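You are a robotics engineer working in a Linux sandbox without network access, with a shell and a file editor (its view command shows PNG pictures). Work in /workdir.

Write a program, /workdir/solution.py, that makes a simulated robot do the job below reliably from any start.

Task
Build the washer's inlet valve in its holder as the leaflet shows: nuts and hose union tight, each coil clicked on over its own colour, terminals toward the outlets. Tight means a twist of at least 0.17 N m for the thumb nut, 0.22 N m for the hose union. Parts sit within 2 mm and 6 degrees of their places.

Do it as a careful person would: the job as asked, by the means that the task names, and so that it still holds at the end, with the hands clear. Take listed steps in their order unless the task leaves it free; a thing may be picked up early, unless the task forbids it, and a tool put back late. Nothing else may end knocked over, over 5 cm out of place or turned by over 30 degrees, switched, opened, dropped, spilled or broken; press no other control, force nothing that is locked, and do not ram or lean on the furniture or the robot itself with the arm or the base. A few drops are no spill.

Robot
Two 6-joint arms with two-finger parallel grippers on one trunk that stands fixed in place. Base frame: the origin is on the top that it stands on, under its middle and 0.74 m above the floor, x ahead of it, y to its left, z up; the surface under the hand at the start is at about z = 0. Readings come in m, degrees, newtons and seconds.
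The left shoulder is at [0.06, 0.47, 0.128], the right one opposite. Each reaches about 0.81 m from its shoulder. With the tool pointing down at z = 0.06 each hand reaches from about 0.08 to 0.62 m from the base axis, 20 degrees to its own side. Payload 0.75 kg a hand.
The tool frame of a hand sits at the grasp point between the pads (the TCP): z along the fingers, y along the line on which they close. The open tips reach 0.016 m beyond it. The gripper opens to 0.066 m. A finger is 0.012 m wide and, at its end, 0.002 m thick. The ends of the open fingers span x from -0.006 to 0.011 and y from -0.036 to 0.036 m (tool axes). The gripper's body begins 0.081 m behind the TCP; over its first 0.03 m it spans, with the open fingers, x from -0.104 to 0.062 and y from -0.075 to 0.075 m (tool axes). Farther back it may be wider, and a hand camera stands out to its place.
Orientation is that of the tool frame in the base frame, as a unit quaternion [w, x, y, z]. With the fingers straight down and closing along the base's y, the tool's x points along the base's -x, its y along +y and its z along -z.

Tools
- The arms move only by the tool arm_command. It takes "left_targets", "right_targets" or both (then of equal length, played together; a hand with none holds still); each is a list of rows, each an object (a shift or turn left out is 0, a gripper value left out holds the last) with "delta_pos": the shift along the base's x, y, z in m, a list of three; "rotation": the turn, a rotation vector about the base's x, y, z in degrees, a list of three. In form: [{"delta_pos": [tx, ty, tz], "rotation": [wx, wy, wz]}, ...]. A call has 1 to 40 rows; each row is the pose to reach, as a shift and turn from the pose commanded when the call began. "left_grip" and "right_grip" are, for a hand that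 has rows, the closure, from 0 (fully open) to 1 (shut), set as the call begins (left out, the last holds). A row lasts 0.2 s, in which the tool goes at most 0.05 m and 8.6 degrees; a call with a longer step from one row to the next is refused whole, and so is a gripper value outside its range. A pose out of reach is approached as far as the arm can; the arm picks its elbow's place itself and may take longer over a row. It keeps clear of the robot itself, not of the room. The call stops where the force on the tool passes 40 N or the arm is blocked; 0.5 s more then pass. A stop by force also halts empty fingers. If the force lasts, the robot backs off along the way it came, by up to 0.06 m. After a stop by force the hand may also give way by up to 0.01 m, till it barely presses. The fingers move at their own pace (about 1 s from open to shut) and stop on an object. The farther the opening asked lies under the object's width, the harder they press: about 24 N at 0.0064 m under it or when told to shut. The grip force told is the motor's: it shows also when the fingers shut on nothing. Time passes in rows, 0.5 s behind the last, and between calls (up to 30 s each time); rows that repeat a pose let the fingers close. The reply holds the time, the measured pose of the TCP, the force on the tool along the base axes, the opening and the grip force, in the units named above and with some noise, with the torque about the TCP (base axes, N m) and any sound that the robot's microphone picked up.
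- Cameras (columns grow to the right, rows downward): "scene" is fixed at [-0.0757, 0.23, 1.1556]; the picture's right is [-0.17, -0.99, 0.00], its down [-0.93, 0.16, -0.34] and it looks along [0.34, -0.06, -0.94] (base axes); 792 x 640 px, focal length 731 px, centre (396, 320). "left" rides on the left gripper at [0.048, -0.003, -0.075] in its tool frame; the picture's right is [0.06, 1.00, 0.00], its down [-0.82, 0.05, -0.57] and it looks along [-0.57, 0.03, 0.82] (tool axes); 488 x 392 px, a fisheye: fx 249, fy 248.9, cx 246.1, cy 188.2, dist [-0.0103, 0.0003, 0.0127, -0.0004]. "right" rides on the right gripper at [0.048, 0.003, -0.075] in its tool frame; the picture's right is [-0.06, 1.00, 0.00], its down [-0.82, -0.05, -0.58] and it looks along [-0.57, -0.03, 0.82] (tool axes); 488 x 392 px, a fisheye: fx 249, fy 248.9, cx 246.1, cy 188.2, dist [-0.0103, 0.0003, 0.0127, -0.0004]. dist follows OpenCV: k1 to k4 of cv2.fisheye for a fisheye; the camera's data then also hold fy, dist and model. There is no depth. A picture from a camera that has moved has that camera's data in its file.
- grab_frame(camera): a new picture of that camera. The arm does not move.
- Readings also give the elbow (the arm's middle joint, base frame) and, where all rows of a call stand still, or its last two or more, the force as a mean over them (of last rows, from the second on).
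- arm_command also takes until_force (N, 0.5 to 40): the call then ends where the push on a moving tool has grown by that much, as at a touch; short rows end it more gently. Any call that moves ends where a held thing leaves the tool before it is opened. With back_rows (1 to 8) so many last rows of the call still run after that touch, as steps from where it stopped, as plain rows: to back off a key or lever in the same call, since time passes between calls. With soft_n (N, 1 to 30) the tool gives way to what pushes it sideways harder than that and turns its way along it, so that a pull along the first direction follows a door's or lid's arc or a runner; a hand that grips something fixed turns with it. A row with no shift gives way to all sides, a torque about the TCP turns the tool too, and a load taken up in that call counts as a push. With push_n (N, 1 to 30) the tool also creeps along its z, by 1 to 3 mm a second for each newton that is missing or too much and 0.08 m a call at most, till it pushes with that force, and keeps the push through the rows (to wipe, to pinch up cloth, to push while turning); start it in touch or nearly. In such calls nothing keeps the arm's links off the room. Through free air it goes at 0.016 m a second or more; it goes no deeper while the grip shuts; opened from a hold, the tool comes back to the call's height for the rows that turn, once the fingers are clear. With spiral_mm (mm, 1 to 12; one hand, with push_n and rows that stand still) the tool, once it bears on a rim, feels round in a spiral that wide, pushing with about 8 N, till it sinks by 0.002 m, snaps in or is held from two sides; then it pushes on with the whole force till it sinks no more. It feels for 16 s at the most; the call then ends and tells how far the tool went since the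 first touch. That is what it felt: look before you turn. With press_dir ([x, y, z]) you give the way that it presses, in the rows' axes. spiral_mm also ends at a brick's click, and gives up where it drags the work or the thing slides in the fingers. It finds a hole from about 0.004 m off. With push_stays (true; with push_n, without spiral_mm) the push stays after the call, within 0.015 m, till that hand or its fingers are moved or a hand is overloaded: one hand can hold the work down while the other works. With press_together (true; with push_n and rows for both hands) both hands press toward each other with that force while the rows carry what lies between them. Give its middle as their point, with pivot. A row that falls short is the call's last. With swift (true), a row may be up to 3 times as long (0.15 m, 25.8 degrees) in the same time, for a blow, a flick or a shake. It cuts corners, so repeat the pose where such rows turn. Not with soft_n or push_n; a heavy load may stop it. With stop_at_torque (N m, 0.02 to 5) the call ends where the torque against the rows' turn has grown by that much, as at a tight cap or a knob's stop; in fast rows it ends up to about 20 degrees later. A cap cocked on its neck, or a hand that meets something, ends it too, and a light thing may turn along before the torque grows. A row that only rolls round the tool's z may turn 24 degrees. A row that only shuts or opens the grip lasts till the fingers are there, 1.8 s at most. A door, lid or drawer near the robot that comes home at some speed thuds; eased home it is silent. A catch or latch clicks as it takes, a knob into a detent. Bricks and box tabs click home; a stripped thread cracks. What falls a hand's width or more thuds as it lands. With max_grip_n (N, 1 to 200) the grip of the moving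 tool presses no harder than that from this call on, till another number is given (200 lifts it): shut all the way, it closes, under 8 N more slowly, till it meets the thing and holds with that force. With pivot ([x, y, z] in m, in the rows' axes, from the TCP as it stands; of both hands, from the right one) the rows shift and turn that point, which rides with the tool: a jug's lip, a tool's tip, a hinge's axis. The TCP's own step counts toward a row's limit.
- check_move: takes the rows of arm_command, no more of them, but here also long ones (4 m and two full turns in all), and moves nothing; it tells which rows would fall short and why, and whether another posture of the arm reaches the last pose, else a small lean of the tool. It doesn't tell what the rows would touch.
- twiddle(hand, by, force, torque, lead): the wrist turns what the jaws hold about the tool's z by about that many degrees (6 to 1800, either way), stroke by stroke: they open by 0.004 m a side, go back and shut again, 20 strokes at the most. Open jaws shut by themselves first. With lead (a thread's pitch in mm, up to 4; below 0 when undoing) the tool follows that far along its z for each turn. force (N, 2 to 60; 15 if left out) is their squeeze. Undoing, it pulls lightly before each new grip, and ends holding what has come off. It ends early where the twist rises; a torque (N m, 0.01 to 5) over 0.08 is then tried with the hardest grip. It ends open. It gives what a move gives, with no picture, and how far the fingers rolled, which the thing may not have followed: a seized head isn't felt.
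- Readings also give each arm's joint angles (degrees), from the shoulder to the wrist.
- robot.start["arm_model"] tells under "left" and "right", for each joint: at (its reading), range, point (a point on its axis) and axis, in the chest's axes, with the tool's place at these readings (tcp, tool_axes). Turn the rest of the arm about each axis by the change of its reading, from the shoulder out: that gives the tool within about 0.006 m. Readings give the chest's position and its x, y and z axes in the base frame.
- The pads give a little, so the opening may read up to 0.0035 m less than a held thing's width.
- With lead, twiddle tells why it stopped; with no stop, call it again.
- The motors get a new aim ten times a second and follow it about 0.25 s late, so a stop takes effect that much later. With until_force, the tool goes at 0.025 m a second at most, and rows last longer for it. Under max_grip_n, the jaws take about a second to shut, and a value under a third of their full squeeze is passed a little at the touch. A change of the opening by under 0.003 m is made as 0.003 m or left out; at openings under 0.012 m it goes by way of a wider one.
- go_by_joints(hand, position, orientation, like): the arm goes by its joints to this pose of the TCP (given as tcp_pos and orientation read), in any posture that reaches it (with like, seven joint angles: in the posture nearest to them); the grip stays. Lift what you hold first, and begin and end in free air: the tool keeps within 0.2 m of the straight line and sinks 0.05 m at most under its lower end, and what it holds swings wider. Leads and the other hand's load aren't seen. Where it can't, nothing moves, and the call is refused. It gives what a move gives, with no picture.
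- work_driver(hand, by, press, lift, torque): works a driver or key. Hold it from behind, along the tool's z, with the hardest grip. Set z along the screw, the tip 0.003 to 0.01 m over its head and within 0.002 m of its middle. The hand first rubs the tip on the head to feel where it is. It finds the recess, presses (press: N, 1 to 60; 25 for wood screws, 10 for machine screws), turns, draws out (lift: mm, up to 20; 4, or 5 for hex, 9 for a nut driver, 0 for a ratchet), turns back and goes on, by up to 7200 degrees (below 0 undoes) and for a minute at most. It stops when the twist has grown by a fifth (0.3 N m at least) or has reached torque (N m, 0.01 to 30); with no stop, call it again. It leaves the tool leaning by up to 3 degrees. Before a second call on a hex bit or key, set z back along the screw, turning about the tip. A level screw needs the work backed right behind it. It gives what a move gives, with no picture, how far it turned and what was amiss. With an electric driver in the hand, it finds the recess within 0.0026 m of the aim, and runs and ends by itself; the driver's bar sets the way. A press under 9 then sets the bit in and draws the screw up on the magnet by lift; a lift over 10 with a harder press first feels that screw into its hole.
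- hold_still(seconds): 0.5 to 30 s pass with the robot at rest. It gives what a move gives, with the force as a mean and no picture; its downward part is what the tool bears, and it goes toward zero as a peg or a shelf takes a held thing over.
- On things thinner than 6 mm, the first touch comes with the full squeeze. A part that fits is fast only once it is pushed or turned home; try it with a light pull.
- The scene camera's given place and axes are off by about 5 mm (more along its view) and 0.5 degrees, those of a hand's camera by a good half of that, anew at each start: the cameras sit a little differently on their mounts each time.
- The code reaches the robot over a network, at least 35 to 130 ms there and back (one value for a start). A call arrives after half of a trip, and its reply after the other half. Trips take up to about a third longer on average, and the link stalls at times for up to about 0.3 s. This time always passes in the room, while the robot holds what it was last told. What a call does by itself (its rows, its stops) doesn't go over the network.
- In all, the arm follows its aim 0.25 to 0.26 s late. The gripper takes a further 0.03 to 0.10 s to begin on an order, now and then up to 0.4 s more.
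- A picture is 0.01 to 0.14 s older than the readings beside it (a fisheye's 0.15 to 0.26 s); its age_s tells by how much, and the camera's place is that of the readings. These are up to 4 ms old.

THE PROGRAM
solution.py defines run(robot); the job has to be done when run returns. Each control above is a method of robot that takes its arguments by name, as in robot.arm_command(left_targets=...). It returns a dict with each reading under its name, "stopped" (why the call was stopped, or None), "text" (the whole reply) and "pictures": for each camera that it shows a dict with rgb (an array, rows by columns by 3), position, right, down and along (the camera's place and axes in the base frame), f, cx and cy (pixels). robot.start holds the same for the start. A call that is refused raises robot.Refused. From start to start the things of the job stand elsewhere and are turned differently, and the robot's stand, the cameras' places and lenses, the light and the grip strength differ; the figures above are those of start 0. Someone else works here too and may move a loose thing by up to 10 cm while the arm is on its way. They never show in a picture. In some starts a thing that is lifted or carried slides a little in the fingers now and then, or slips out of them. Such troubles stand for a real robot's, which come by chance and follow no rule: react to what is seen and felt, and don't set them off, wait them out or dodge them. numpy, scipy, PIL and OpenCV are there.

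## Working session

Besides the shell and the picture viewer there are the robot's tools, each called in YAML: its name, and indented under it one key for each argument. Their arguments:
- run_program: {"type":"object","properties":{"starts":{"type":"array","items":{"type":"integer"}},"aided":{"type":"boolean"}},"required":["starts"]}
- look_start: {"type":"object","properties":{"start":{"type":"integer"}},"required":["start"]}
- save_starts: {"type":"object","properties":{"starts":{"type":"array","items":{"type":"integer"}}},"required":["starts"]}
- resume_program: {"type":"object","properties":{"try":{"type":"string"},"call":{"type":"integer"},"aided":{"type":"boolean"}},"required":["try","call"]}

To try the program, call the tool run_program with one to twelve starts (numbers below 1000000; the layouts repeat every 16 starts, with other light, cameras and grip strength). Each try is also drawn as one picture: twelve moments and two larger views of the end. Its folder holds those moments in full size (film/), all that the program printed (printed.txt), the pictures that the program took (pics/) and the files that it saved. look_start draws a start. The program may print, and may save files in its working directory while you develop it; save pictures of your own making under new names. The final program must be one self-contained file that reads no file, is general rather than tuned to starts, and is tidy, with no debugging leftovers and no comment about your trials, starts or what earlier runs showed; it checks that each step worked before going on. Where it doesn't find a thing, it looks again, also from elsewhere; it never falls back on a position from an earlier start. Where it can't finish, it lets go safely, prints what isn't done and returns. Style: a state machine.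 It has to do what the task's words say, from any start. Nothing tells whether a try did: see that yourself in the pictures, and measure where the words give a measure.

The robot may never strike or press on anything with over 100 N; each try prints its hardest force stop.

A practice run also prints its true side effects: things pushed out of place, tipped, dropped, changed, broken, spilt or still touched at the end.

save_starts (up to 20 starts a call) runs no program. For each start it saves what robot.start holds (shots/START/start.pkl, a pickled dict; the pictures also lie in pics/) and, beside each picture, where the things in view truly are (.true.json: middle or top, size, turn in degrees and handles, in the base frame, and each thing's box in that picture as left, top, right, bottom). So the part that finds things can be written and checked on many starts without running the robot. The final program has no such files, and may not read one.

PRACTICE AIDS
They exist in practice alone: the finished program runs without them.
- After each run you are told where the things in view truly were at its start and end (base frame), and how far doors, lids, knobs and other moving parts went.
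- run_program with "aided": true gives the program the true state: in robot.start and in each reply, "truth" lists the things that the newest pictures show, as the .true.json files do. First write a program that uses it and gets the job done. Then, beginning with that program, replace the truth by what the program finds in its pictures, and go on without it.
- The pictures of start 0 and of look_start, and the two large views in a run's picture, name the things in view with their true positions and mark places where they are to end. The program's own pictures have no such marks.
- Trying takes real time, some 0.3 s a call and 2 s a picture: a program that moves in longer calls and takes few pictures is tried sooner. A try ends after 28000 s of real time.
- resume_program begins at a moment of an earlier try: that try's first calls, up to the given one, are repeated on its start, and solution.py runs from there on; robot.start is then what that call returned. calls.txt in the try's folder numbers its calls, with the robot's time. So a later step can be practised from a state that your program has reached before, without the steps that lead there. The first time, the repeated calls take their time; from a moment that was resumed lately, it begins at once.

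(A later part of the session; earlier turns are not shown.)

```bash
cd /workdir; cat src/a_head.py src/b_shapes.py src/c_view.py src/f_kinds.py
```

```text
"""Builds the washer's inlet valve in its holder."""
import copy
import re
from functools import cached_property
from itertools import islice, permutations, product

import cv2
import numpy as np
from scipy.spatial.transform import Rotation

MM = 1e-3
DEG = np.pi / 180
EX, EY, EZ = np.eye(3)


# ---------------------------------------------------------------- geometry

def turn(vector):
    """Rotation matrix of a rotation vector in radians."""
    return cv2.Rodrigues(np.asarray(vector, float))[0]


def turn_vector(matrix):
    return Rotation.from_matrix(matrix).as_rotvec()


def squared_up(matrix):
    u, _, v = np.linalg.svd(matrix)
    return u @ v


def unit(vector):
    return vector / np.linalg.norm(vector, axis=-1, keepdims=True)


def wrapped(angle, period=2 * np.pi):
    return (angle + period / 2) % period - period / 2


class Pose:
    """A place and its axes; a @ b chains poses, a(points) maps points out of the frame."""

    def __init__(self, p=(0, 0, 0), R=None):
        self.p = np.array(p, float)
        self.R = np.eye(3) if R is None else np.array(R, float)

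    def __matmul__(self, other):
        return Pose(self.p + self.R @ other.p, self.R @ other.R)

    def __call__(self, points):
        return np.asarray(points) @ self.R.T + self.p

    @property
    def inverse(self):
        return Pose(-self.R.T @ self.p, self.R.T)

    @property
    def yaw(self):
        return np.arctan2(self.R[1, 0], self.R[0, 0])

    @property
    def tilt(self):
        return np.arccos(np.clip(self.R[2, 2], -1, 1))

    def moved(self, shift=(0, 0, 0), rotation=(0, 0, 0)):
        """Shifted, and turned about its own origin, along the outer axes."""
        return Pose(self.p + shift, turn(rotation) @ self.R)

    def raised(self, height):
        return Pose(self.p + height * EZ, self.R)

    def way_to(self, other):
        return np.r_[other.p - self.p, turn_vector(other.R @ self.R.T)]


def upright(x, y, z=0.0, yaw=0.0):
    return Pose((x, y, z), turn(yaw * EZ))


# ---------------------------------------------------------------- shapes (given in mm)

class Ring:
    """A level circle that hides nothing: the rim of a hole."""

    def __init__(self, radius, z, x=0.0, y=0.0):
        self.radius, self.centre = radius * MM, np.array([x, y, z]) * MM
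        self.corners, self.core = [self.centre], np.zeros((0, 3))

    def edges(self, eye, step):
        return circle_points(self.centre, self.radius, EX, EY, step)

    def hides(self, eye, points):
        return np.zeros(len(points), bool)

    def distance(self, points):
        return np.full(len(points), np.inf)


class Box:
    """A block, with its upright edges rounded off by corner; rims names the faces that show level edges."""

    def __init__(self, xs, ys, zs, corner=0.0, rims=(0, 1)):
        self.low, self.high = np.sort(np.array([xs, ys, zs]) * MM, axis=1).T
        self.corner, self.rims = corner * MM, rims
        self.corners = list(product(*zip(self.low, self.high)))
        self.core = self.low + list(product((0.1, 0.9), (0.1, 0.9), (0.25, 0.5, 0.75))) * (self.high - self.low)

    def edges(self, eye, step):
        (x0, y0, z0), (x1, y1, z1), trim = self.low, self.high, self.corner
        ends = [] if trim else [((x, y, z0), (x, y, z1)) for x in (x0, x1) for y in (y0, y1)]
        for z in np.array([z0, z1])[list(self.rims)]:
            ends += [((x0 + trim, y, z), (x1 - trim, y, z)) for y in (y0, y1)]
            ends += [((x, y0 + trim, z), (x, y1 - trim, z)) for x in (x0, x1)]
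        return joined([line_points(np.array(start), np.array(end), step) for start, end in ends])

    def hides(self, eye, points):
        ray = points - eye + 1e-12
        a, b = (self.low + SKIN - eye) / ray, (self.high - SKIN - eye) / ray
        enter, leave = np.minimum(a, b).max(1), np.maximum(a, b).min(1)
        return (enter < leave) & (enter < 1) & (leave > 0)

    def distance(self, points):
        return signed_distance(np.maximum(self.low - points, points - self.high))


class Rod:
    """A cylinder along z (or along y, at height y then); rims names the ends that show an edge."""

    def __init__(self, radius, span, x=0.0, y=0.0, rims=(0, 1), along_y=False, sides=True):
        self.radius, self.span, self.rims, self.sides = radius * MM, np.array(span) * MM, rims, sides
        self.u, self.v, self.axis = (EX, EZ, EY) if along_y else (EX, EY, EZ)
        self.foot = (x * self.u + y * self.v) * MM
        self.corners = joined(self.rim(end, 3 * MM) for end in (0, 1))[0]
        self.core = joined(circle_points(self.foot + along * self.axis, 0.8 * self.radius, self.u, self.v, 4 * MM)
                           for along in np.linspace(*self.span, 5)[1:-1])[0]

    def rim(self, end, step):
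        return circle_points(self.foot + self.span[end] * self.axis, self.radius, self.u, self.v, step)

    def edges(self, eye, step):
        found = [self.rim(end, step) for end in self.rims]
        a, b = (eye - self.foot) @ self.u, (eye - self.foot) @ self.v
        if self.sides and np.hypot(a, b) > 1.5 * self.radius:
            spread = np.arccos(self.radius / np.hypot(a, b))
            for angle in np.arctan2(b, a) + np.array([-spread, spread]):
                side = self.foot + self.radius * (np.cos(angle) * self.u + np.sin(angle) * self.v)
                found.append(line_points(side + self.span[0] * self.axis, side + self.span[1] * self.axis, step))
        return joined(found)

    def hides(self, eye, points):
        axes = np.array([self.u, self.v, self.axis]).T
        start, ray = (eye - self.foot) @ axes, (points - eye) @ axes + 1e-12
        a, b = (ray[:, :2] ** 2).sum(1), ray[:, :2] @ start[:2]
        root = b * b - a * (start[:2] @ start[:2] - (self.radius - SKIN) ** 2)
        half = np.sqrt(np.maximum(root, 0))
        low, high = (self.span.min() + SKIN - start[2]) / ray[:, 2], (self.span.max() - SKIN - start[2]) / ray[:, 2]
        enter = np.maximum((-b - half) / a, np.minimum(low, high))
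        leave = np.minimum((-b + half) / a, np.maximum(low, high))
        return (root > 0) & (enter < leave) & (enter < 1) & (leave > 0)

    def distance(self, points):
        u, v, along = np.array([self.u, self.v, self.axis]) @ (points - self.foot).T
        return signed_distance(np.c_[np.hypot(u, v) - self.radius, np.maximum(self.span[0] - along, along - self.span[1])])


SKIN = 0.05 * MM


def signed_distance(beyond):
    return np.linalg.norm(np.maximum(beyond, 0), axis=1) + np.minimum(beyond.max(1), 0)


def joined(pairs):
    pairs = list(pairs) + [(np.zeros((0, 3)), np.zeros((0, 3)))]
    return np.vstack([pair[0] for pair in pairs]), np.vstack([pair[1] for pair in pairs])


def line_points(start, end, step):
    count = max(1, int(np.linalg.norm(end - start) / step + 0.377))
    share = (np.arange(count)[:, None] + 0.5) / count
    return start + share * (end - start), np.tile(unit(end - start), (count, 1))


def circle_points(centre, radius, u, v, step):
    count = max(12, int(2 * np.pi * radius / step))
    angle = np.arange(count)[:, None] * 2 * np.pi / count
    return centre + radius * (np.cos(angle) * u + np.sin(angle) * v), np.cos(angle) * v - np.sin(angle) * u


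def hidden(shape, eye, points):
    """Which points (in the shape's frame) the shape hides from the eye."""
    mask = np.zeros(len(points), bool)
    for piece in shape:
        mask |= piece.hides(eye, points)
    return mask


# ---------------------------------------------------------------- pictures

def camera_pose(picture):
    return Pose(picture["position"], squared_up(np.array([picture["right"], picture["down"], picture["along"]]).T))


class Lens:
    """Maps between a fisheye's pixels and rays in the camera's frame."""

    def __init__(self, picture):
        self.focal = np.array([picture["f"], picture["fy"]])
        self.centre = np.array([picture["cx"], picture["cy"]])
        self.dist = [float(k) for k in picture["dist"]]

    def stretch(self, angle):
        k, t = self.dist, angle * angle
        return 1 + t * (k[0] + t * (k[1] + t * (k[2] + t * k[3])))

    def pixels(self, points):
        off = np.hypot(points[..., 0], points[..., 1]) + 1e-12
        angle = np.minimum(np.arctan2(off, points[..., 2]), 1.5)
        return points[..., :2] * (angle * self.stretch(angle) / off)[..., None] * self.focal + self.centre

    def rays(self, pixels):
        flat = (np.asarray(pixels, float) - self.centre) / self.focal
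        off = np.linalg.norm(flat, axis=-1, keepdims=True) + 1e-12
        angle = off
        for _ in range(8):
            angle = off / self.stretch(angle)
        return np.concatenate([flat * np.sin(angle) / off, np.cos(angle)], -1)


FINGER = ([(-0.6, 0, 16.5), (7.9, 0, 16.5), (7.9, 1.2, 16.5), (15.5, 23, -28), (15.5, 60, -28), (0, 70, -90),
           (-40, 0, -110), (-26.5, 6, -56), (-7, 0.3, -2)],
          [(27.5, 5.5, -46), (29.5, 21, -49), (27, 26, -56), (0, 50, -90), (0, 5.5, -90)])     # outlines, in mm


class View:
    """A picture of a hand's camera, with the arm's readings at that time."""

    def __init__(self, picture, arm):
        self.arm, self.joints, self.opening = arm, arm.joints, arm.opening
        self.lens, self.rgb = Lens(picture), picture["rgb"]
        self.place()

    def place(self):
        """Works out where the camera truly was, by the arm's present calibration."""
        self.tool = self.arm.chain.pose(self.joints)
        self.pose = self.tool @ self.arm.mount
        self.__dict__.pop("clear", None)

    @cached_property
    def image(self):
        return cv2.GaussianBlur(self.rgb.astype(np.float32), (0, 0), 0.6)

    @cached_property
    def clear(self):
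        """1 where neither a finger nor the lens's rim hides the scene."""
        mask = np.zeros(self.rgb.shape[:2], np.uint8)
        cv2.circle(mask, tuple(int(c) for c in self.lens.centre), int(1.04 * self.lens.focal[0]), 1, -1)
        for outline in FINGER:
            corners = np.array(outline) * MM + (0, self.opening / 2, 0)
            points = np.vstack([line_points(a, b, 3 * MM)[0] for a, b in zip(corners, np.roll(corners, -1, 0))])
            for side in (-1, 1):
                pixels = self.lens.pixels(self.arm.mount.inverse(points * (1, side, 1)))
                cv2.fillPoly(mask, [pixels.round().astype(np.int32)], 0)
        return cv2.erode(mask, np.ones((7, 7)), borderValue=0).astype(np.float32)

    def pixels(self, points):
        return self.lens.pixels((np.asarray(points) - self.pose.p) @ self.pose.R)


def sample(image, pixels, how=cv2.INTER_LINEAR):
    """An image's values at a table of pixels (rows by columns by 2)."""
    return cv2.remap(image, pixels.astype(np.float32), None, how)


# ---------------------------------------------------------------- the things of the job

class Kind:
    """A kind of thing: its shape, the turns (degrees) by which it may fall over, and spots (mm) that show its colour
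    from above. The first piece of its shape has that colour all round."""

    def __init__(self, name, shape, spots, period=0, step=1.5, falls=(), faint=0.0):
        self.name, self.shape, self.spots = name, shape, np.array(spots, float) * MM
        self.period = period * DEG          # the turn after which it looks the same; 0 if round
        self.faint = faint                  # how much less support than others its edges find in a picture
        self.step, self.scale = step * MM, np.ones(3)
        self.corners = np.vstack([piece.corners for piece in shape])
        self.core = np.vstack([piece.core for piece in shape])      # points within its walls
        self.radius, self.height = np.hypot(*self.corners[:, :2].T).max(), self.corners[:, 2].max()
        self.stances = [Pose()] + [self.grounded(self.centred(turn(fall * DEG))) for fall in falls]

    def centred(self, axes, place=np.zeros(3)):
        """Its pose when it is turned so and has its middle at that place."""
        return Pose(place - axes[:, 2] * self.height / 2, axes)

    def flipped(self, pose):
        """That pose with top and bottom changing places."""
        return pose @ Pose(self.height * EZ, turn(np.pi * EY))

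    def grounded(self, pose):
        """That pose, brought up or down till it touches the table."""
        return pose.raised(-pose(self.corners)[:, 2].min())

    def squashed(self, share):
        """The same kind, pressed together along its y to this share of its width."""
        other = copy.copy(self)
        other.scale = np.array([1, share, 1])
        return other

    def edges(self, eye):
        """Points on the edges that it shows to the eye, and the edges' directions there."""
        eye = eye / self.scale
        points, ways = joined(piece.edges(eye, self.step) for piece in self.shape)
        shown = ~hidden(self.shape, eye, points)
        return points[shown] * self.scale, unit(ways[shown] * self.scale)

    def alike(self, pose):
        """The poses in which it looks as in this one."""
        return [pose @ upright(0, 0, 0, yaw) for yaw in np.arange(0, 359 * DEG, self.period or 15 * DEG)]


def spots_round(radius, z):
    return [(radius * np.cos(a), radius * np.sin(a), z) for a in np.arange(8) * np.pi / 4]


BORES = (-40, 0, 40)
STUDS = (-80, 80)
INLET = 62
FLANGE = 15.3       # the top of the strainer's, on which the seal lies

HOLDER = Kind("holder", [Box((-118, 118), (-73, 73), (0, 11.8)), Box((-20, 20), (-71, -61), (11.8, 22))]
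              + [Ring(3, 12, x, y) for x in (-100, 100) for y in (-60, 60)]
              + [Box((s * 97.7, s * 108), (-45, 15), (11.8, 24.8), rims=(1,)) for s in (-1, 1)]
              + [Box((s * 64, s * 94.7), (-15 + t * 21.5, -15 + t * 30), (11.8, 24.8), rims=(1,))
                 for s in (-1, 1) for t in (-1, 1)],
              [(x, y, 12) for x in (-40, 0, 40) for y in (-30, 0, 30, 55)], 360, 4)
BODY = Kind("body", [Box((-94, 94), (-18, 18), (0, 23.8), 2), Box((-16, 16), (18, 77.7), (0, 17), 2),
                     Rod(13, (17, 45.1), 0, INLET, rims=(1,)), Ring(9.3, 45.1, 0, INLET)]
            + [piece for x in BORES for piece in (
                Ring(12.1, 23.8, x), Rod(6.6, (-25.5, -18), x, 8.5, rims=(0,), along_y=True),
                Rod(5.6, (-40, -25.5), x, 8.5, rims=(0,), along_y=True))]
            + [piece for x in STUDS for piece in (
                Box((x - 12, x + 12), (-12, 12), (23.8, 27.8), rims=(1,)), Rod(3, (27.8, 47.3), x, rims=(1,)))],
            [(x, y, 24) for x in (-60, -20, 20, 60) for y in (-12, 12)], 360, 2.5)
DIAPHRAGM = Kind("diaphragm", [Rod(11.5, (0, 3)), Rod(6, (3, 15.7), rims=(1,)), Ring(4, 15.7)],
                 spots_round(9.5, 3), falls=(113 * EY, 180 * EY))
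RACK = Kind("rack", [Box((-85, 85), (-20, 20), (0, 14))], [(x, 13, 14) for x in (-45, 0, 45)], 180, 4)
STAND = Kind("stand", [Box((s * 54, s * 66), (-24, 24), (0, 14)) for s in (-1, 1)] + [Box((-70, 70), (-6, 6), (0, 4.5))],
             [], 180, 4)
PLUNGER = Kind("plunger", [Rod(3.5, (0.6, 29.4)), Ring(2.8, 0), Ring(2.8, 30)], [(0, 0, 30)],
               step=0.6, falls=(90 * EY,), faint=0.11)
TUBE = Kind("guide tube", [Rod(8.65, (8.4, 41), rims=(1,)), Rod(15, (4.5, 8.4)), Rod(11.5, (0, 4.5), rims=(0,))],
            spots_round(4, 42), falls=(101 * EY, 180 * EY))
PLATE = Kind("clamp plate", [Box((-92.5, 92.5), (-16, 16), (0, 3.8), 5)] + [Ring(10.2, 3.8, x) for x in BORES]
             + [Ring(4.2, 3.8, x) for x in STUDS], [(x, y, 4) for x in (-60, -20, 20, 60) for y in (-9, 9)], 180, 2.5)
NUT = Kind("thumb nut", [Rod(10.9, (3.4, 13.8)), Rod(6.9, (0, 3.4), rims=(0,)), Ring(3, 13.8), Ring(3.6, 0)],
           spots_round(7, 14), falls=(90 * EY, 180 * EY))
STRAINER = Kind("strainer", [Rod(6, (FLANGE, 27), rims=(1,)), Rod(12, (13, FLANGE)), Rod(8.6, (0, 13), rims=(0,)),
                             Ring(3.6, 27)], spots_round(9.5, FLANGE), falls=(75 * EY, 117 * EY, 180 * EY))
SEAL = Kind("seal", [Rod(11.9, (0.9, 4.8)), Rod(11, (0, 0.9), rims=(), sides=False), Ring(6.9, 4.8)], spots_round(9.5, 5))
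UNION = Kind("hose union", [Rod(17.5, (0, 19)), Rod(8.5, (19, 42.3), rims=(1,)), Ring(6.6, 42.3), Ring(13.5, 0)],
             spots_round(14, 19), falls=(90 * EY, 111 * EY, 180 * EY))
COIL = Kind("coil", [Box((-15.1, 15.1), (-15.1, 15.1), (0, 26.1), 4), Ring(9.1, 26.1), Ring(9.1, 0),
                     Box((-8.9, 8.9), (-22.8, -15), (4, 17.8))]
            + [Box((s * 1.7, s * 7), (-19.5, -18.6), (17.8, 25), rims=(1,)) for s in (-1, 1)],
            spots_round(12, 26), 360, falls=(90 * EY, -90 * EY, 180 * EY, 90 * EX, -90 * EX))


class Thing:
    def __init__(self, kind, pose, support=1.0):
        self.kind, self.pose, self.support = kind, pose, support

    def hides(self, eye, points):
        inward = self.pose.inverse
        return hidden(self.kind.shape, inward(eye), inward(points))

    def distance(self, points):
        points = self.pose.inverse(points)
        return np.min([piece.distance(points) for piece in self.kind.shape], 0)

    def gap(self, points):
        """As distance, but the points in its holes count as just clear of it."""
        distance, inside = self.distance(points), self.pose.inverse(points)
        for ring in self.kind.shape:
            if isinstance(ring, Ring):
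                distance[(np.hypot(*(inside - ring.centre)[:, :2].T) < ring.radius + 1 * MM) & (distance < 0)] = 0
        return distance

    def neighbours(self, things):
        return [other for other in things if other is not self
                and np.linalg.norm(other.pose.p - self.pose.p) < other.kind.radius + self.kind.radius + 0.05]

    @property
    def top(self):
        return self.pose(self.kind.corners)[:, 2].max()

    @property
    def bottom(self):
        return self.pose(self.kind.corners)[:, 2].min()

    @property
    def middle(self):
        return self.pose(self.kind.height / 2 * EZ)

    @property
    def fallen(self):
        return self.pose.tilt > 30 * DEG
```

```bash
cd /workdir; cat src/g_see.py src/h_room.py
```

```text
# ---------------------------------------------------------------- finding things by their edges

def in_sight(view, points, blockers=()):
    """The points' pixels, and which of them nothing is known to hide."""
    pixels = view.pixels(points)
    shown = sample(view.clear, pixels[None])[0] > 0.99
    for thing in blockers:
        shown &= ~thing.hides(view.pose.p, points)
    return pixels, shown


def nearest_edges(view, pixels, normals, reach):
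    """How many pixels along each normal the likeliest edge lies, and how sure an edge it is (0 to 1)."""
    steps = np.arange(-reach - 1.5, reach + 1.51, 0.5)
    lines = pixels[:, None] + steps[:, None] * normals[:, None]
    along = normals[:, None, ::-1] * (1, -1)
    profile = sum(sample(view.image, lines + k * along, cv2.INTER_CUBIC) for k in (-1, 0, 1)) / 3
    slope = np.linalg.norm(profile[:, 2:] - profile[:, :-2], axis=2)
    before, at, after = slope[:, :-2], slope[:, 1:-1], slope[:, 2:]
    merit = np.sqrt(at) * (at >= before) * (at > after) * np.exp(-0.85 * (steps[2:-2] / reach) ** 2)
    best = np.arange(len(pixels)), merit.argmax(1)
    contrast = at[best] * (merit[best] > 0) / (profile[:, 2:-2].mean(2)[best] + 60)
    offsets = steps[2:-2][best[1]] + 0.5 * np.clip(peak_offset(before[best], at[best], after[best]), -1, 1)
    return offsets, np.clip(contrast / 0.14, 0, 1) ** 2


FLAT = np.array([10 * MM, 10 * MM, 0.2 * MM, 0.1 * DEG, 0.1 * DEG, 10 * DEG])
IN_POCKET = np.array([1 * MM, 1 * MM, 0.1 * MM, 0.03 * DEG, 0.03 * DEG, 0.5 * DEG])
LOOSE = np.repeat([5 * MM, 10 * DEG], 3)


def fit(kind, pose, views, spread=FLAT, reaches=(4, 3, 2, 1.5, 1.5), blockers=(), axes=np.eye(3)):
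    """The thing near this pose whose edges lie best on those in the views; spread (along axes) holds it back."""
    both = np.kron(np.eye(2), axes)
    stiffness, guess, support = both @ np.diag(spread ** -2.0) @ both.T, pose, 0.0
    if not kind.period:
        stiffness[3:, 3:] += np.outer(pose.R[:, 2], pose.R[:, 2]) / (0.1 * DEG) ** 2
    for reach in reaches:
        normal, pull, found, sought = stiffness.copy(), stiffness @ pose.way_to(guess), 0.0, 0
        for view in views:
            points, ways = kind.edges(pose.inverse(view.pose.p))
            points, ways = pose(points), ways @ pose.R.T
            pixels, shown = in_sight(view, points, blockers)
            if shown.sum() < 6:
                continue
            points, ways, pixels = points[shown], ways[shown], pixels[shown]
            slopes = np.stack([view.pixels(points + 1e-5 * axis) - pixels for axis in np.eye(3)], 1) / 1e-5
            along = np.einsum("nk,nkc->nc", ways, slopes)
            normals = unit(along[:, ::-1] * (1, -1) + 1e-9)
            offsets, sure = nearest_edges(view, pixels, normals, reach)
            shift = np.einsum("nkc,nc->nk", slopes, normals)
            jacobian = np.hstack([shift, np.cross(points - pose.p, shift)])
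            share = np.minimum(np.linalg.norm(along, axis=1) * kind.step / 3, 1)
            weights = share * sure / (1 + (offsets / (0.3 * reach + 0.2)) ** 2) ** 2
            normal += jacobian.T @ (jacobian * weights[:, None])
            pull += jacobian.T @ (weights * offsets)
            found, sought = found + (share * sure * np.exp(-offsets ** 2)).sum(), sought + share.sum()
        way = np.linalg.solve(normal, pull)
        pose, support = pose.moved(way[:3], way[3:]), found / (sought + 5)
    return Thing(kind, pose, support)


def best_fit(kind, poses, views, spread=FLAT, **options):
    """The best of the fits that begin at each of these poses."""
    return max((fit(kind, pose, views, spread, **options) for pose in poses), key=lambda thing: thing.support)


def fit_around(kind, pose, views, blockers):
    """The best fit within some millimetres of a pose."""
    shifts = np.linspace(-5 * MM, 5 * MM, 9 if kind.radius < 5 * MM else 5)
    rough = [fit(kind, pose.moved((x, y, 0)), views, reaches=(2 if len(shifts) > 5 else 3, 2), blockers=blockers)
             for x, y in product(shifts, repeat=2)]
    likeliest = [thing.pose for thing in sorted(rough, key=lambda thing: -thing.support)[:3]]
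    return best_fit(kind, likeliest, views, reaches=(2, 1.5, 1.5), blockers=blockers)


def blind_to(things, view):
    """The same view with the edges of these things left out."""
    blind = copy.copy(view)
    blind.clear = view.clear.copy()
    for thing in things:
        points, ways = thing.kind.edges(thing.pose.inverse(view.pose.p))
        ends = np.stack([view.pixels(thing.pose(points + s * thing.kind.step * ways)) for s in (-0.6, 0.6)], 1)
        shown = in_sight(view, thing.pose(points), thing.neighbours(things))[1]
        cv2.polylines(blind.clear, ends[shown].round().astype(np.int32), False, 0, 2)
    return blind


def colours_at(view, points, blockers):
    """The colours of those points that are in sight."""
    pixels, shown = in_sight(view, points, blockers)
    return sample(view.image, pixels[None])[0][shown]


def colour_of(thing, views, spots=None, blockers=()):
    """The usual colour at a thing's spots (all over its first piece, if it is fallen), in shares of the table's."""
    points = thing.pose(np.array(spots) * MM if spots else thing.kind.shape[0].core if thing.fallen else thing.kind.spots)
    colours = np.vstack([colours_at(view, points, blockers) / view.arm.table_colour for view in views])
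    return np.median(colours, 0) if len(colours) else np.ones(3)


class EdgeMaps:
    """Level edges on which the views agree, as maps of a part of the table, one for each height asked for."""

    CELL, LAYER = 1.25 * MM, 4 * MM
    NEAR = 0.24         # how far from a camera's foot its picture is used

    def __init__(self, views, low, high):
        self.views, self.low, self.high, self.maps = views, low, high, {}
        self.size = np.ceil((high - low) / self.CELL).astype(int)

    def at(self, height):
        """Edges as complex numbers whose angle is twice that of their normals."""
        level = round(height / MM)
        if level not in self.maps:
            total, weight = np.zeros(self.size, np.complex64), np.full(self.size, 1e-3, np.float32)
            for view in self.views:
                middle = (view.pose.p[:2] + 0.05 * view.pose.R[:2, 2] - self.low) / self.CELL
                first, last = (np.clip(middle + s * self.NEAR / self.CELL, 0, self.size).astype(int) for s in (-1, 1))
                if (last - first).min() < 8:
                    continue
                x, y = np.meshgrid(*(self.low[k] + self.CELL * np.arange(first[k], last[k]) for k in (0, 1)), indexing="ij")
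                points = np.stack([x, y, 0 * x + level * MM], -1)
                pixels = view.pixels(points)
                shade = np.log(sample(view.image, pixels) + 25)
                gx, gy = (cv2.Sobel(shade, -1, k, 1 - k, scale=1 / 8) for k in (0, 1))
                edges = ((gx + 1j * gy) ** 2).sum(2) / ((gx * gx + gy * gy).sum(2) + 0.07 ** 2)
                drop, squared = view.pose.p[2] - level * MM, ((points - view.pose.p) ** 2).sum(2)
                trust = sample(view.clear, pixels) * (0.15 * drop / np.maximum(squared, 0.15 * drop)) ** 2
                window = np.s_[first[0]:last[0], first[1]:last[1]]
                total[window] += trust * edges
                weight[window] += trust
            self.maps[level] = total / (weight + 0.05)
        return self.maps[level]

    def candidates(self, kind, stance, count):
        """The likeliest poses of a kind of thing that rests as in this one, each with its score."""
        pooled = 2 if kind.radius > 50 * MM else 1
        cell = pooled * self.CELL
        points, ways = kind.edges(stance.inverse(EZ))
        points, ways = stance(points), ways @ stance.R.T
        reach = np.hypot(*points[:, :2].T).max()
        half, levels, layers = int(reach / cell) + 2, np.round(points[:, 2] / self.LAYER), []
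        for level in np.unique(levels):
            chosen = (levels == level) & (np.abs(ways[:, 2]) < 0.6)
            if chosen.sum() > 2:
                edges = self.at(points[chosen, 2].mean())
                parts = [cv2.blur(part.copy(), (2 * pooled - 1,) * 2)[::pooled, ::pooled].copy() for part in (edges.real, edges.imag)]
                layers.append((points[chosen, :2] @ (1, 1j), ways[chosen, :2] @ (1j, -1), parts))
        best, best_yaw = np.zeros((2,) + layers[0][2][0].shape, np.float32)
        period = 2 * np.pi if np.sin(stance.tilt) > 0.1 else kind.period
        for yaw in np.arange(0, period or 1e-9, min(2 * cell / reach, 10 * DEG)):
            score = 0
            for places, normals, parts in layers:
                places, pattern = places * np.exp(1j * yaw) / cell, np.zeros((2 * half + 1,) * 2, np.complex64)
                cells = tuple(np.round(part).astype(int) + half for part in (places.real, places.imag))
                np.add.at(pattern, cells, (normals * np.exp(1j * yaw)) ** 2)
                score += sum(cv2.filter2D(edges, -1, part.copy(), borderType=cv2.BORDER_CONSTANT)
                             for edges, part in zip(parts, (pattern.real, pattern.imag)))
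            best_yaw[score > best] = yaw
            best = np.maximum(best, score)
        found, total = [], sum(len(layer[0]) for layer in layers)
        for _ in range(count):
            i, j = np.unravel_index(best.argmax(), best.shape)
            found.append((best[i, j] / total, upright(*(self.low + cell * np.array([i, j])), 0, best_yaw[i, j]) @ stance))
            cv2.circle(best, (int(j), int(i)), int(12 * MM / cell), -1, -1)
        return found


def best_views(kind, pose, views, count=6):
    """The views that show a thing there largest and most fully."""
    def merit(view):
        return in_sight(view, pose(kind.corners))[1].mean() ** 2 / np.linalg.norm(view.pose.p - pose.p) ** 2

    return sorted(views, key=merit, reverse=True)[:count]


# ---------------------------------------------------------------- room for the hand

class Room:
    """The things that were found, and where the table is bare besides."""

    CELL = 4 * MM
    LOW, HIGH = np.array([-0.15, -0.65]), np.array([0.85, 0.75])
    AREA = np.array([(-0.03, -0.45), (0.66, 0.54)])     # the corners of the part in which things are sought
    LEAN = 0.3          # whatever else stands on the table (the leaflet) is taken to lean back by this much

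    def __init__(self):
        self.things, self.mishaps = [], []      # a mishap is a pose at which the hand lately met with trouble
        self.grid = np.stack(np.meshgrid(*map(np.arange, self.LOW, self.HIGH, [self.CELL] * 2), [0], indexing="ij"), -1)[:, :, 0]
        self.free = np.zeros(self.grid.shape[:2], np.float32)

    def map_table(self, views):
        bare, seen = np.zeros((2,) + self.free.shape)
        for view in views:
            pixels = view.pixels(self.grid)
            weight = sample(view.clear, pixels) * (((self.grid - view.pose.p) ** 2).sum(2) < 0.4 ** 2)
            bare, seen = bare + weight * sample(table_mask(view.image, view.arm), pixels), seen + weight
        known = cv2.morphologyEx((bare > 0.3 * seen + 0.1).astype(np.uint8), cv2.MORPH_OPEN, np.ones((5, 5)))
        for thing in self.things:
            near = thing.distance(self.grid.reshape(-1, 3) + thing.pose.p[2] * EZ) < 16 * MM
            known |= near.reshape(known.shape)
        known = cv2.morphologyEx(known, cv2.MORPH_CLOSE, np.ones((5, 5)))
        self.free = self.CELL * (cv2.distanceTransform(known, cv2.DIST_L2, 5) - cv2.distanceTransform(1 - known, cv2.DIST_L2, 5))

    def from_unknown(self, points):
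        cells = (points[None, :, 1::-1] - self.LOW[::-1]) / self.CELL
        return sample(self.free, cells)[0] + self.LEAN * points[:, 2]

    def from_things(self, points, but=()):
        distance = np.full(len(points), 0.1)
        for thing in self.things:
            near = np.linalg.norm(points - thing.pose.p, axis=1) < thing.kind.radius + thing.kind.height + 0.04
            if thing not in but and near.any():
                distance[near] = np.minimum(distance[near], thing.distance(points[near]))
        return distance

    def of_kind(self, kind):
        return [thing for thing in self.things if thing.kind is kind]


class Grip:
    """How a kind of thing is taken: between which heights and across what width (mm), and in which ways.
    It is put in only with the hand at one of the pitches; a spare pitch will do to move it about on the table.
    The fingers need room only till it is within drop (mm) of its seat."""

    def __init__(self, span, width, pitches=(0,), spare=(), yaws=(0,), spots=((0, 0),), rolls=(0,), squeeze=66,
                 turns=False, drop=0):
        self.span, self.width, self.turns, self.drop = np.array(span) * MM, width * MM, turns, drop * MM
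        self.shut, self.wide = max(width - squeeze, 0) * MM, self.width + 2 * PICK_GAP
        self.detour = 2.5 if spare else 6           # the cost beyond which setting it down halfway is weighed
        self.ways, self.spare_ways = (
            [(abs(pitch) / 25 + (abs(roll) / 8) ** 2 + np.hypot(*np.subtract(spot, spots[0])) / 15,
              self.tool_pose(np.array(spot) * MM, yaw * DEG, pitch * DEG, roll * DEG))
             for pitch in chosen for yaw in yaws for spot in spots for roll in rolls] for chosen in (pitches, spare))

    def tool_pose(self, spot, yaw, pitch, roll):
        """The tool's pose in the thing's frame."""
        axes = hand_axes(yaw, pitch) @ turn(roll * EX)
        middle = self.span.mean()
        depth = (middle - self.span[0] - 4.2 * MM * abs(np.sin(pitch))) / np.cos(pitch)
        across = 0 if self.turns else 3.7 * MM - 0.09 * depth       # what is to be turned is held on the wrist's axis
        return Pose(np.r_[spot, middle] - axes @ (across, 0, 16.5 * MM - depth), axes)


class Pinch:
    """How a thing is taken where it fell: at which of its points and across what width (mm), closing along which of its
    axes. Let go askew by up to leeway (degrees), it still drops onto its foot."""

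    def __init__(self, point, width, leeway, axis=EY, squeeze=66):
        self.point, self.width, self.leeway, self.axis = np.array(point) * MM, width * MM, leeway * DEG, axis
        self.shut, self.wide = max(width - squeeze, 0) * MM, (width + 7) * MM


PICK_GAP, PLACE_GAP = 5 * MM, 2.5 * MM      # between a finger and the thing, on the way down and up
TIP_CORNERS = np.array([(x, 0, 16.5) for x in (-0.6, 7.9)]) * MM


def lift_needed(tool, floor):
    """How far the tool has to rise for its tips to be above that height."""
    return max(floor - tool(TIP_CORNERS)[:, 2].min(), 0)


def stance_cost(arm, room, tool, opening, but):
    """How awkward it is for the hand to stand there and rise from there; infinite where it cannot."""
    points = tool(hand_points(opening))
    bulk = np.linalg.norm(points - tool.p, axis=1) > 0.07       # far from the tips, the hand's place is less sure
    clearance = points[bulk, 2].min() - 4 * MM if points[:, 2].min() > 0 else 0
    for rise in (0, 12 * MM, 24 * MM):
        if clearance > 0.4 * MM:
            clearance = min(clearance, (room.from_things(points + rise * EZ, but) - 4 * MM * bulk).min())
    clearance = min(clearance, np.hypot(*(points - arm.shoulder)[:, :2].T).min() - arm.GIRTH)
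    joints = arm.posture(tool) if clearance > 0.4 * MM else None
    intrusion = max(0.01 - room.from_unknown(points).min(), 0)
    if joints is None or intrusion > 0.05 or arm.posture(tool.raised(0.04)) is None:
        return np.inf
    elbow, bend, wrist = np.degrees(joints[[2, 4, 5]])
    mishaps = np.reshape([tool.way_to(pose) for pose in room.mishaps], (-1, 6)) / (0.04, 0.04, 0.1, 0.5, 0.5, 0.5)
    return (4 * np.exp(-clearance / (3 * MM)) + intrusion / 0.01 + 3 * np.exp(-(mishaps ** 2).sum(1)).sum()
            + min(min(mast_gap(tool), mast_gap(tool.raised(0.11))) / (6 * MM) - 1, 0) ** 2
            + (max(55 - elbow, 0, elbow - 140, 40 - bend) / 15) ** 2 + (wrist / 150) ** 4)


class Route:
    """A way for one arm to bring a thing from where it is to a goal, which for a relay is on the table."""

    def __init__(self, cost, arm, grip, hold, start, goal, relay=False):
        self.cost, self.arm, self.grip, self.hold = cost, arm, grip, hold
        self.start, self.goal, self.relay = start, goal, relay


def cheapest(found):
    return sorted((route for route in found if route.cost < np.inf), key=lambda route: route.cost)


def routes(arm, room, thing, goal, grip, start=None, spare=False):
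    """The arm's ways of doing that, best first."""
    found, start = [], start or thing.pose
    if max(arm.radius(start.p), arm.radius(goal.p)) < 0.72:
        for cost, hold in sorted(grip.ways + grip.spare_ways * spare, key=lambda way: way[0]):
            if any(route.cost < cost + 0.6 for route in found):
                break
            hold = hold.raised(lift_needed(hold, 0.5 * MM - min(start.p[2], goal.p[2])))
            ends = [sorted(((stance_cost(arm, room, pose.raised(rise) @ hold, grip.width + 2 * gap, [thing]), k, pose)
                            for k, pose in enumerate(thing.kind.alike(end))), key=lambda entry: entry[:2])[:3]
                    for end, gap, rise in ((start, PICK_GAP, 0), (goal, PLACE_GAP, grip.drop))]
            found += [Route(cost + a + b, arm, grip, hold, first, last) for a, _, first in ends[0] for b, _, last in ends[1]]
    return cheapest(found)


def free_spots(arms, room, thing, count):
    """Places on the bare table that these arms reach well, the best first."""
    spots = room.grid[::3, ::3].reshape(-1, 3)
    spots = spots[((spots[:, :2] > room.AREA[0] + 0.06) & (spots[:, :2] < room.AREA[1] - 0.06)).all(1)]
    space = np.minimum(room.from_unknown(spots), room.from_things(spots + 5 * MM * EZ, [thing])) - thing.kind.radius
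    reach = np.max([abs(np.linalg.norm(spots[:, :2] - arm.shoulder[:2], axis=1) - 0.35) for arm in arms], 0)
    merit = np.minimum(space, 0.045 * (3 - len(arms))) - reach + np.minimum(np.linalg.norm(spots, axis=1), 0.17) - (space < 0.015)
    for _ in range(count):
        best = merit.argmax()
        merit[np.linalg.norm(spots - spots[best], axis=1) < 0.04] = -np.inf
        if space[best] > 5 * MM:
            yield spots[best]


def asides(room, thing, route):
    """The ways of leaving a route's load on a free spot instead, best first."""
    arm, grip, hold = route.arm, route.grip, route.hold
    goals = [upright(*spot, yaw * DEG) for spot in free_spots([arm], room, thing, 3) for yaw in range(0, 360, 45)]
    return cheapest(Route(stance_cost(arm, room, goal @ hold, grip.wide, [thing]), arm, grip, hold, route.start, goal, True)
                    for goal in goals)


def relays(giver, taker, room, thing, goal, grip):
    """The giver's ways of setting a thing down on the table where the taker can fetch it to the goal, best first."""
    found = []
    for spot in free_spots((giver, taker), room, thing, 4):
        spot = upright(*spot, goal.yaw)
        first = routes(giver, room, thing, spot, grip, spare=True)
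        second = first and routes(taker, room, thing, goal, grip, spot)
        found += [Route(route.cost + second[0].cost, giver, grip, route.hold, route.start, route.goal, True)
                  for route in first if second]
        if any(route.cost < 3 for route in found):
            break
    return cheapest(found)


# ---------------------------------------------------------------- standing a fallen thing up

STEEP, LEVEL = np.radians([-46, -40, -34, -26, 34, 42, 48, 54]), np.radians([-20, 0, 20])     # pitches of the hand


def pinchings(arm, room, thing, start, pitches):
    """The arm's ways of taking a thing where it fell, as routes that go nowhere, best first."""
    found, lying = [], Thing(thing.kind, start)
    for rank, pinch in enumerate(PINCHES.get(thing.kind, ())):
        poses = sorted(thing.kind.alike(start)[:12], key=lambda pose: abs(pose.R[2] @ pinch.axis))
        slants = np.abs([pose.R[2] @ pinch.axis for pose in poses])
        for pose, side, pitch in product(poses[:(slants < min(slants[0] + 0.1, 0.35)).sum()], (-1, 1), pitches):
            across = side * pose.R @ pinch.axis
            axes = hand_axes(np.arctan2(-across[0], across[1]), pitch)
            axes = turn(np.cross(axes[:, 1], across)) @ axes
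            for depth in (12, 14.5):
                tool = Pose(pose(pinch.point) - axes @ np.array([3.3, 0, depth]) * MM, axes)
                tool = tool.raised(lift_needed(tool, lying.bottom + 0.9 * MM))
                cost = stance_cost(arm, room, tool, pinch.wide, [thing]) + max(pitch, 0) + 0.3 * rank + 0.5 * (depth - 12)
                if cost < np.inf and min(lying.distance(tool.raised(rise)(hand_points(pinch.wide))).min()
                                         for rise in (0, 8 * MM, 16 * MM)) > 1 * MM:
                    found.append(Route(cost, arm, pinch, pose.inverse @ tool, pose, pose))
                    break
    return cheapest(found)


def tippings(arm, room, thing, start, pitches, tilt):
    """The arm's ways of setting a fallen thing down on a free spot at about that tilt, best first."""
    kind, options, found = thing.kind, {}, []
    for taking, pitch in product(pinchings(arm, room, thing, start, pitches), pitches):
        lying = Thing(kind, kind.grounded(kind.centred(hand_axes(0, pitch) @ taking.hold.R.T)))
        askew = abs(lying.pose.tilt - tilt) / (20 * DEG if tilt else min(taking.grip.leeway, 20 * DEG if pitches is LEVEL else np.inf))
        if askew < 1:
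            cost = taking.cost + 3 * askew ** 2 + (lying.middle[2] - 15 * MM) / (8 * MM) * (kind is COIL)
            pose = lying.pose.raised(lift_needed(lying.pose @ taking.hold, 0.9 * MM))
            options.setdefault((pitch, round(pose.tilt / DEG), round(lying.top / MM)), (cost, taking, pose))
    spots = list(free_spots([arm], room, thing, 5)) if options else []
    for cost, taking, lying in sorted(options.values(), key=lambda option: option[0]):
        if not any(route.cost < cost + 0.6 for route in found):
            for spot, heading in product(spots, np.arange(8) * 45 * DEG):
                goal = upright(*spot, arm.azimuth(spot) + heading) @ lying
                more = stance_cost(arm, room, goal @ taking.hold, taking.grip.wide, [thing])
                found.append(Route(cost + more, arm, taking.grip, taking.hold, taking.start, goal, True))
    return cheapest(found)


def turnings(arms, room, thing):
    """The ways of giving a fallen thing a quarter turn toward standing, or of moving a thing to where it is easier to take."""
    def best(start, pitches, tilt):
        return cheapest(route for arm in arms for route in tippings(arm, room, thing, start, pitches, tilt))

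    stance = min(thing.kind.stances, key=lambda stance: abs(stance.tilt - thing.pose.tilt))
    if not thing.fallen:
        return best(thing.pose, LEVEL, 0)
    tilt = 90 * DEG if thing.pose.tilt > 150 * DEG else 0
    found = best(thing.pose, STEEP, tilt)
    if not any(route.cost < 6 for route in found):
        for move in best(thing.pose, LEVEL, stance.tilt)[:8]:
            move.cost += min([route.cost for route in best(move.goal, STEEP, tilt)] + [12]) + 1
            found.append(move)
            if move.cost < 6:
                break
    return cheapest(found)
```

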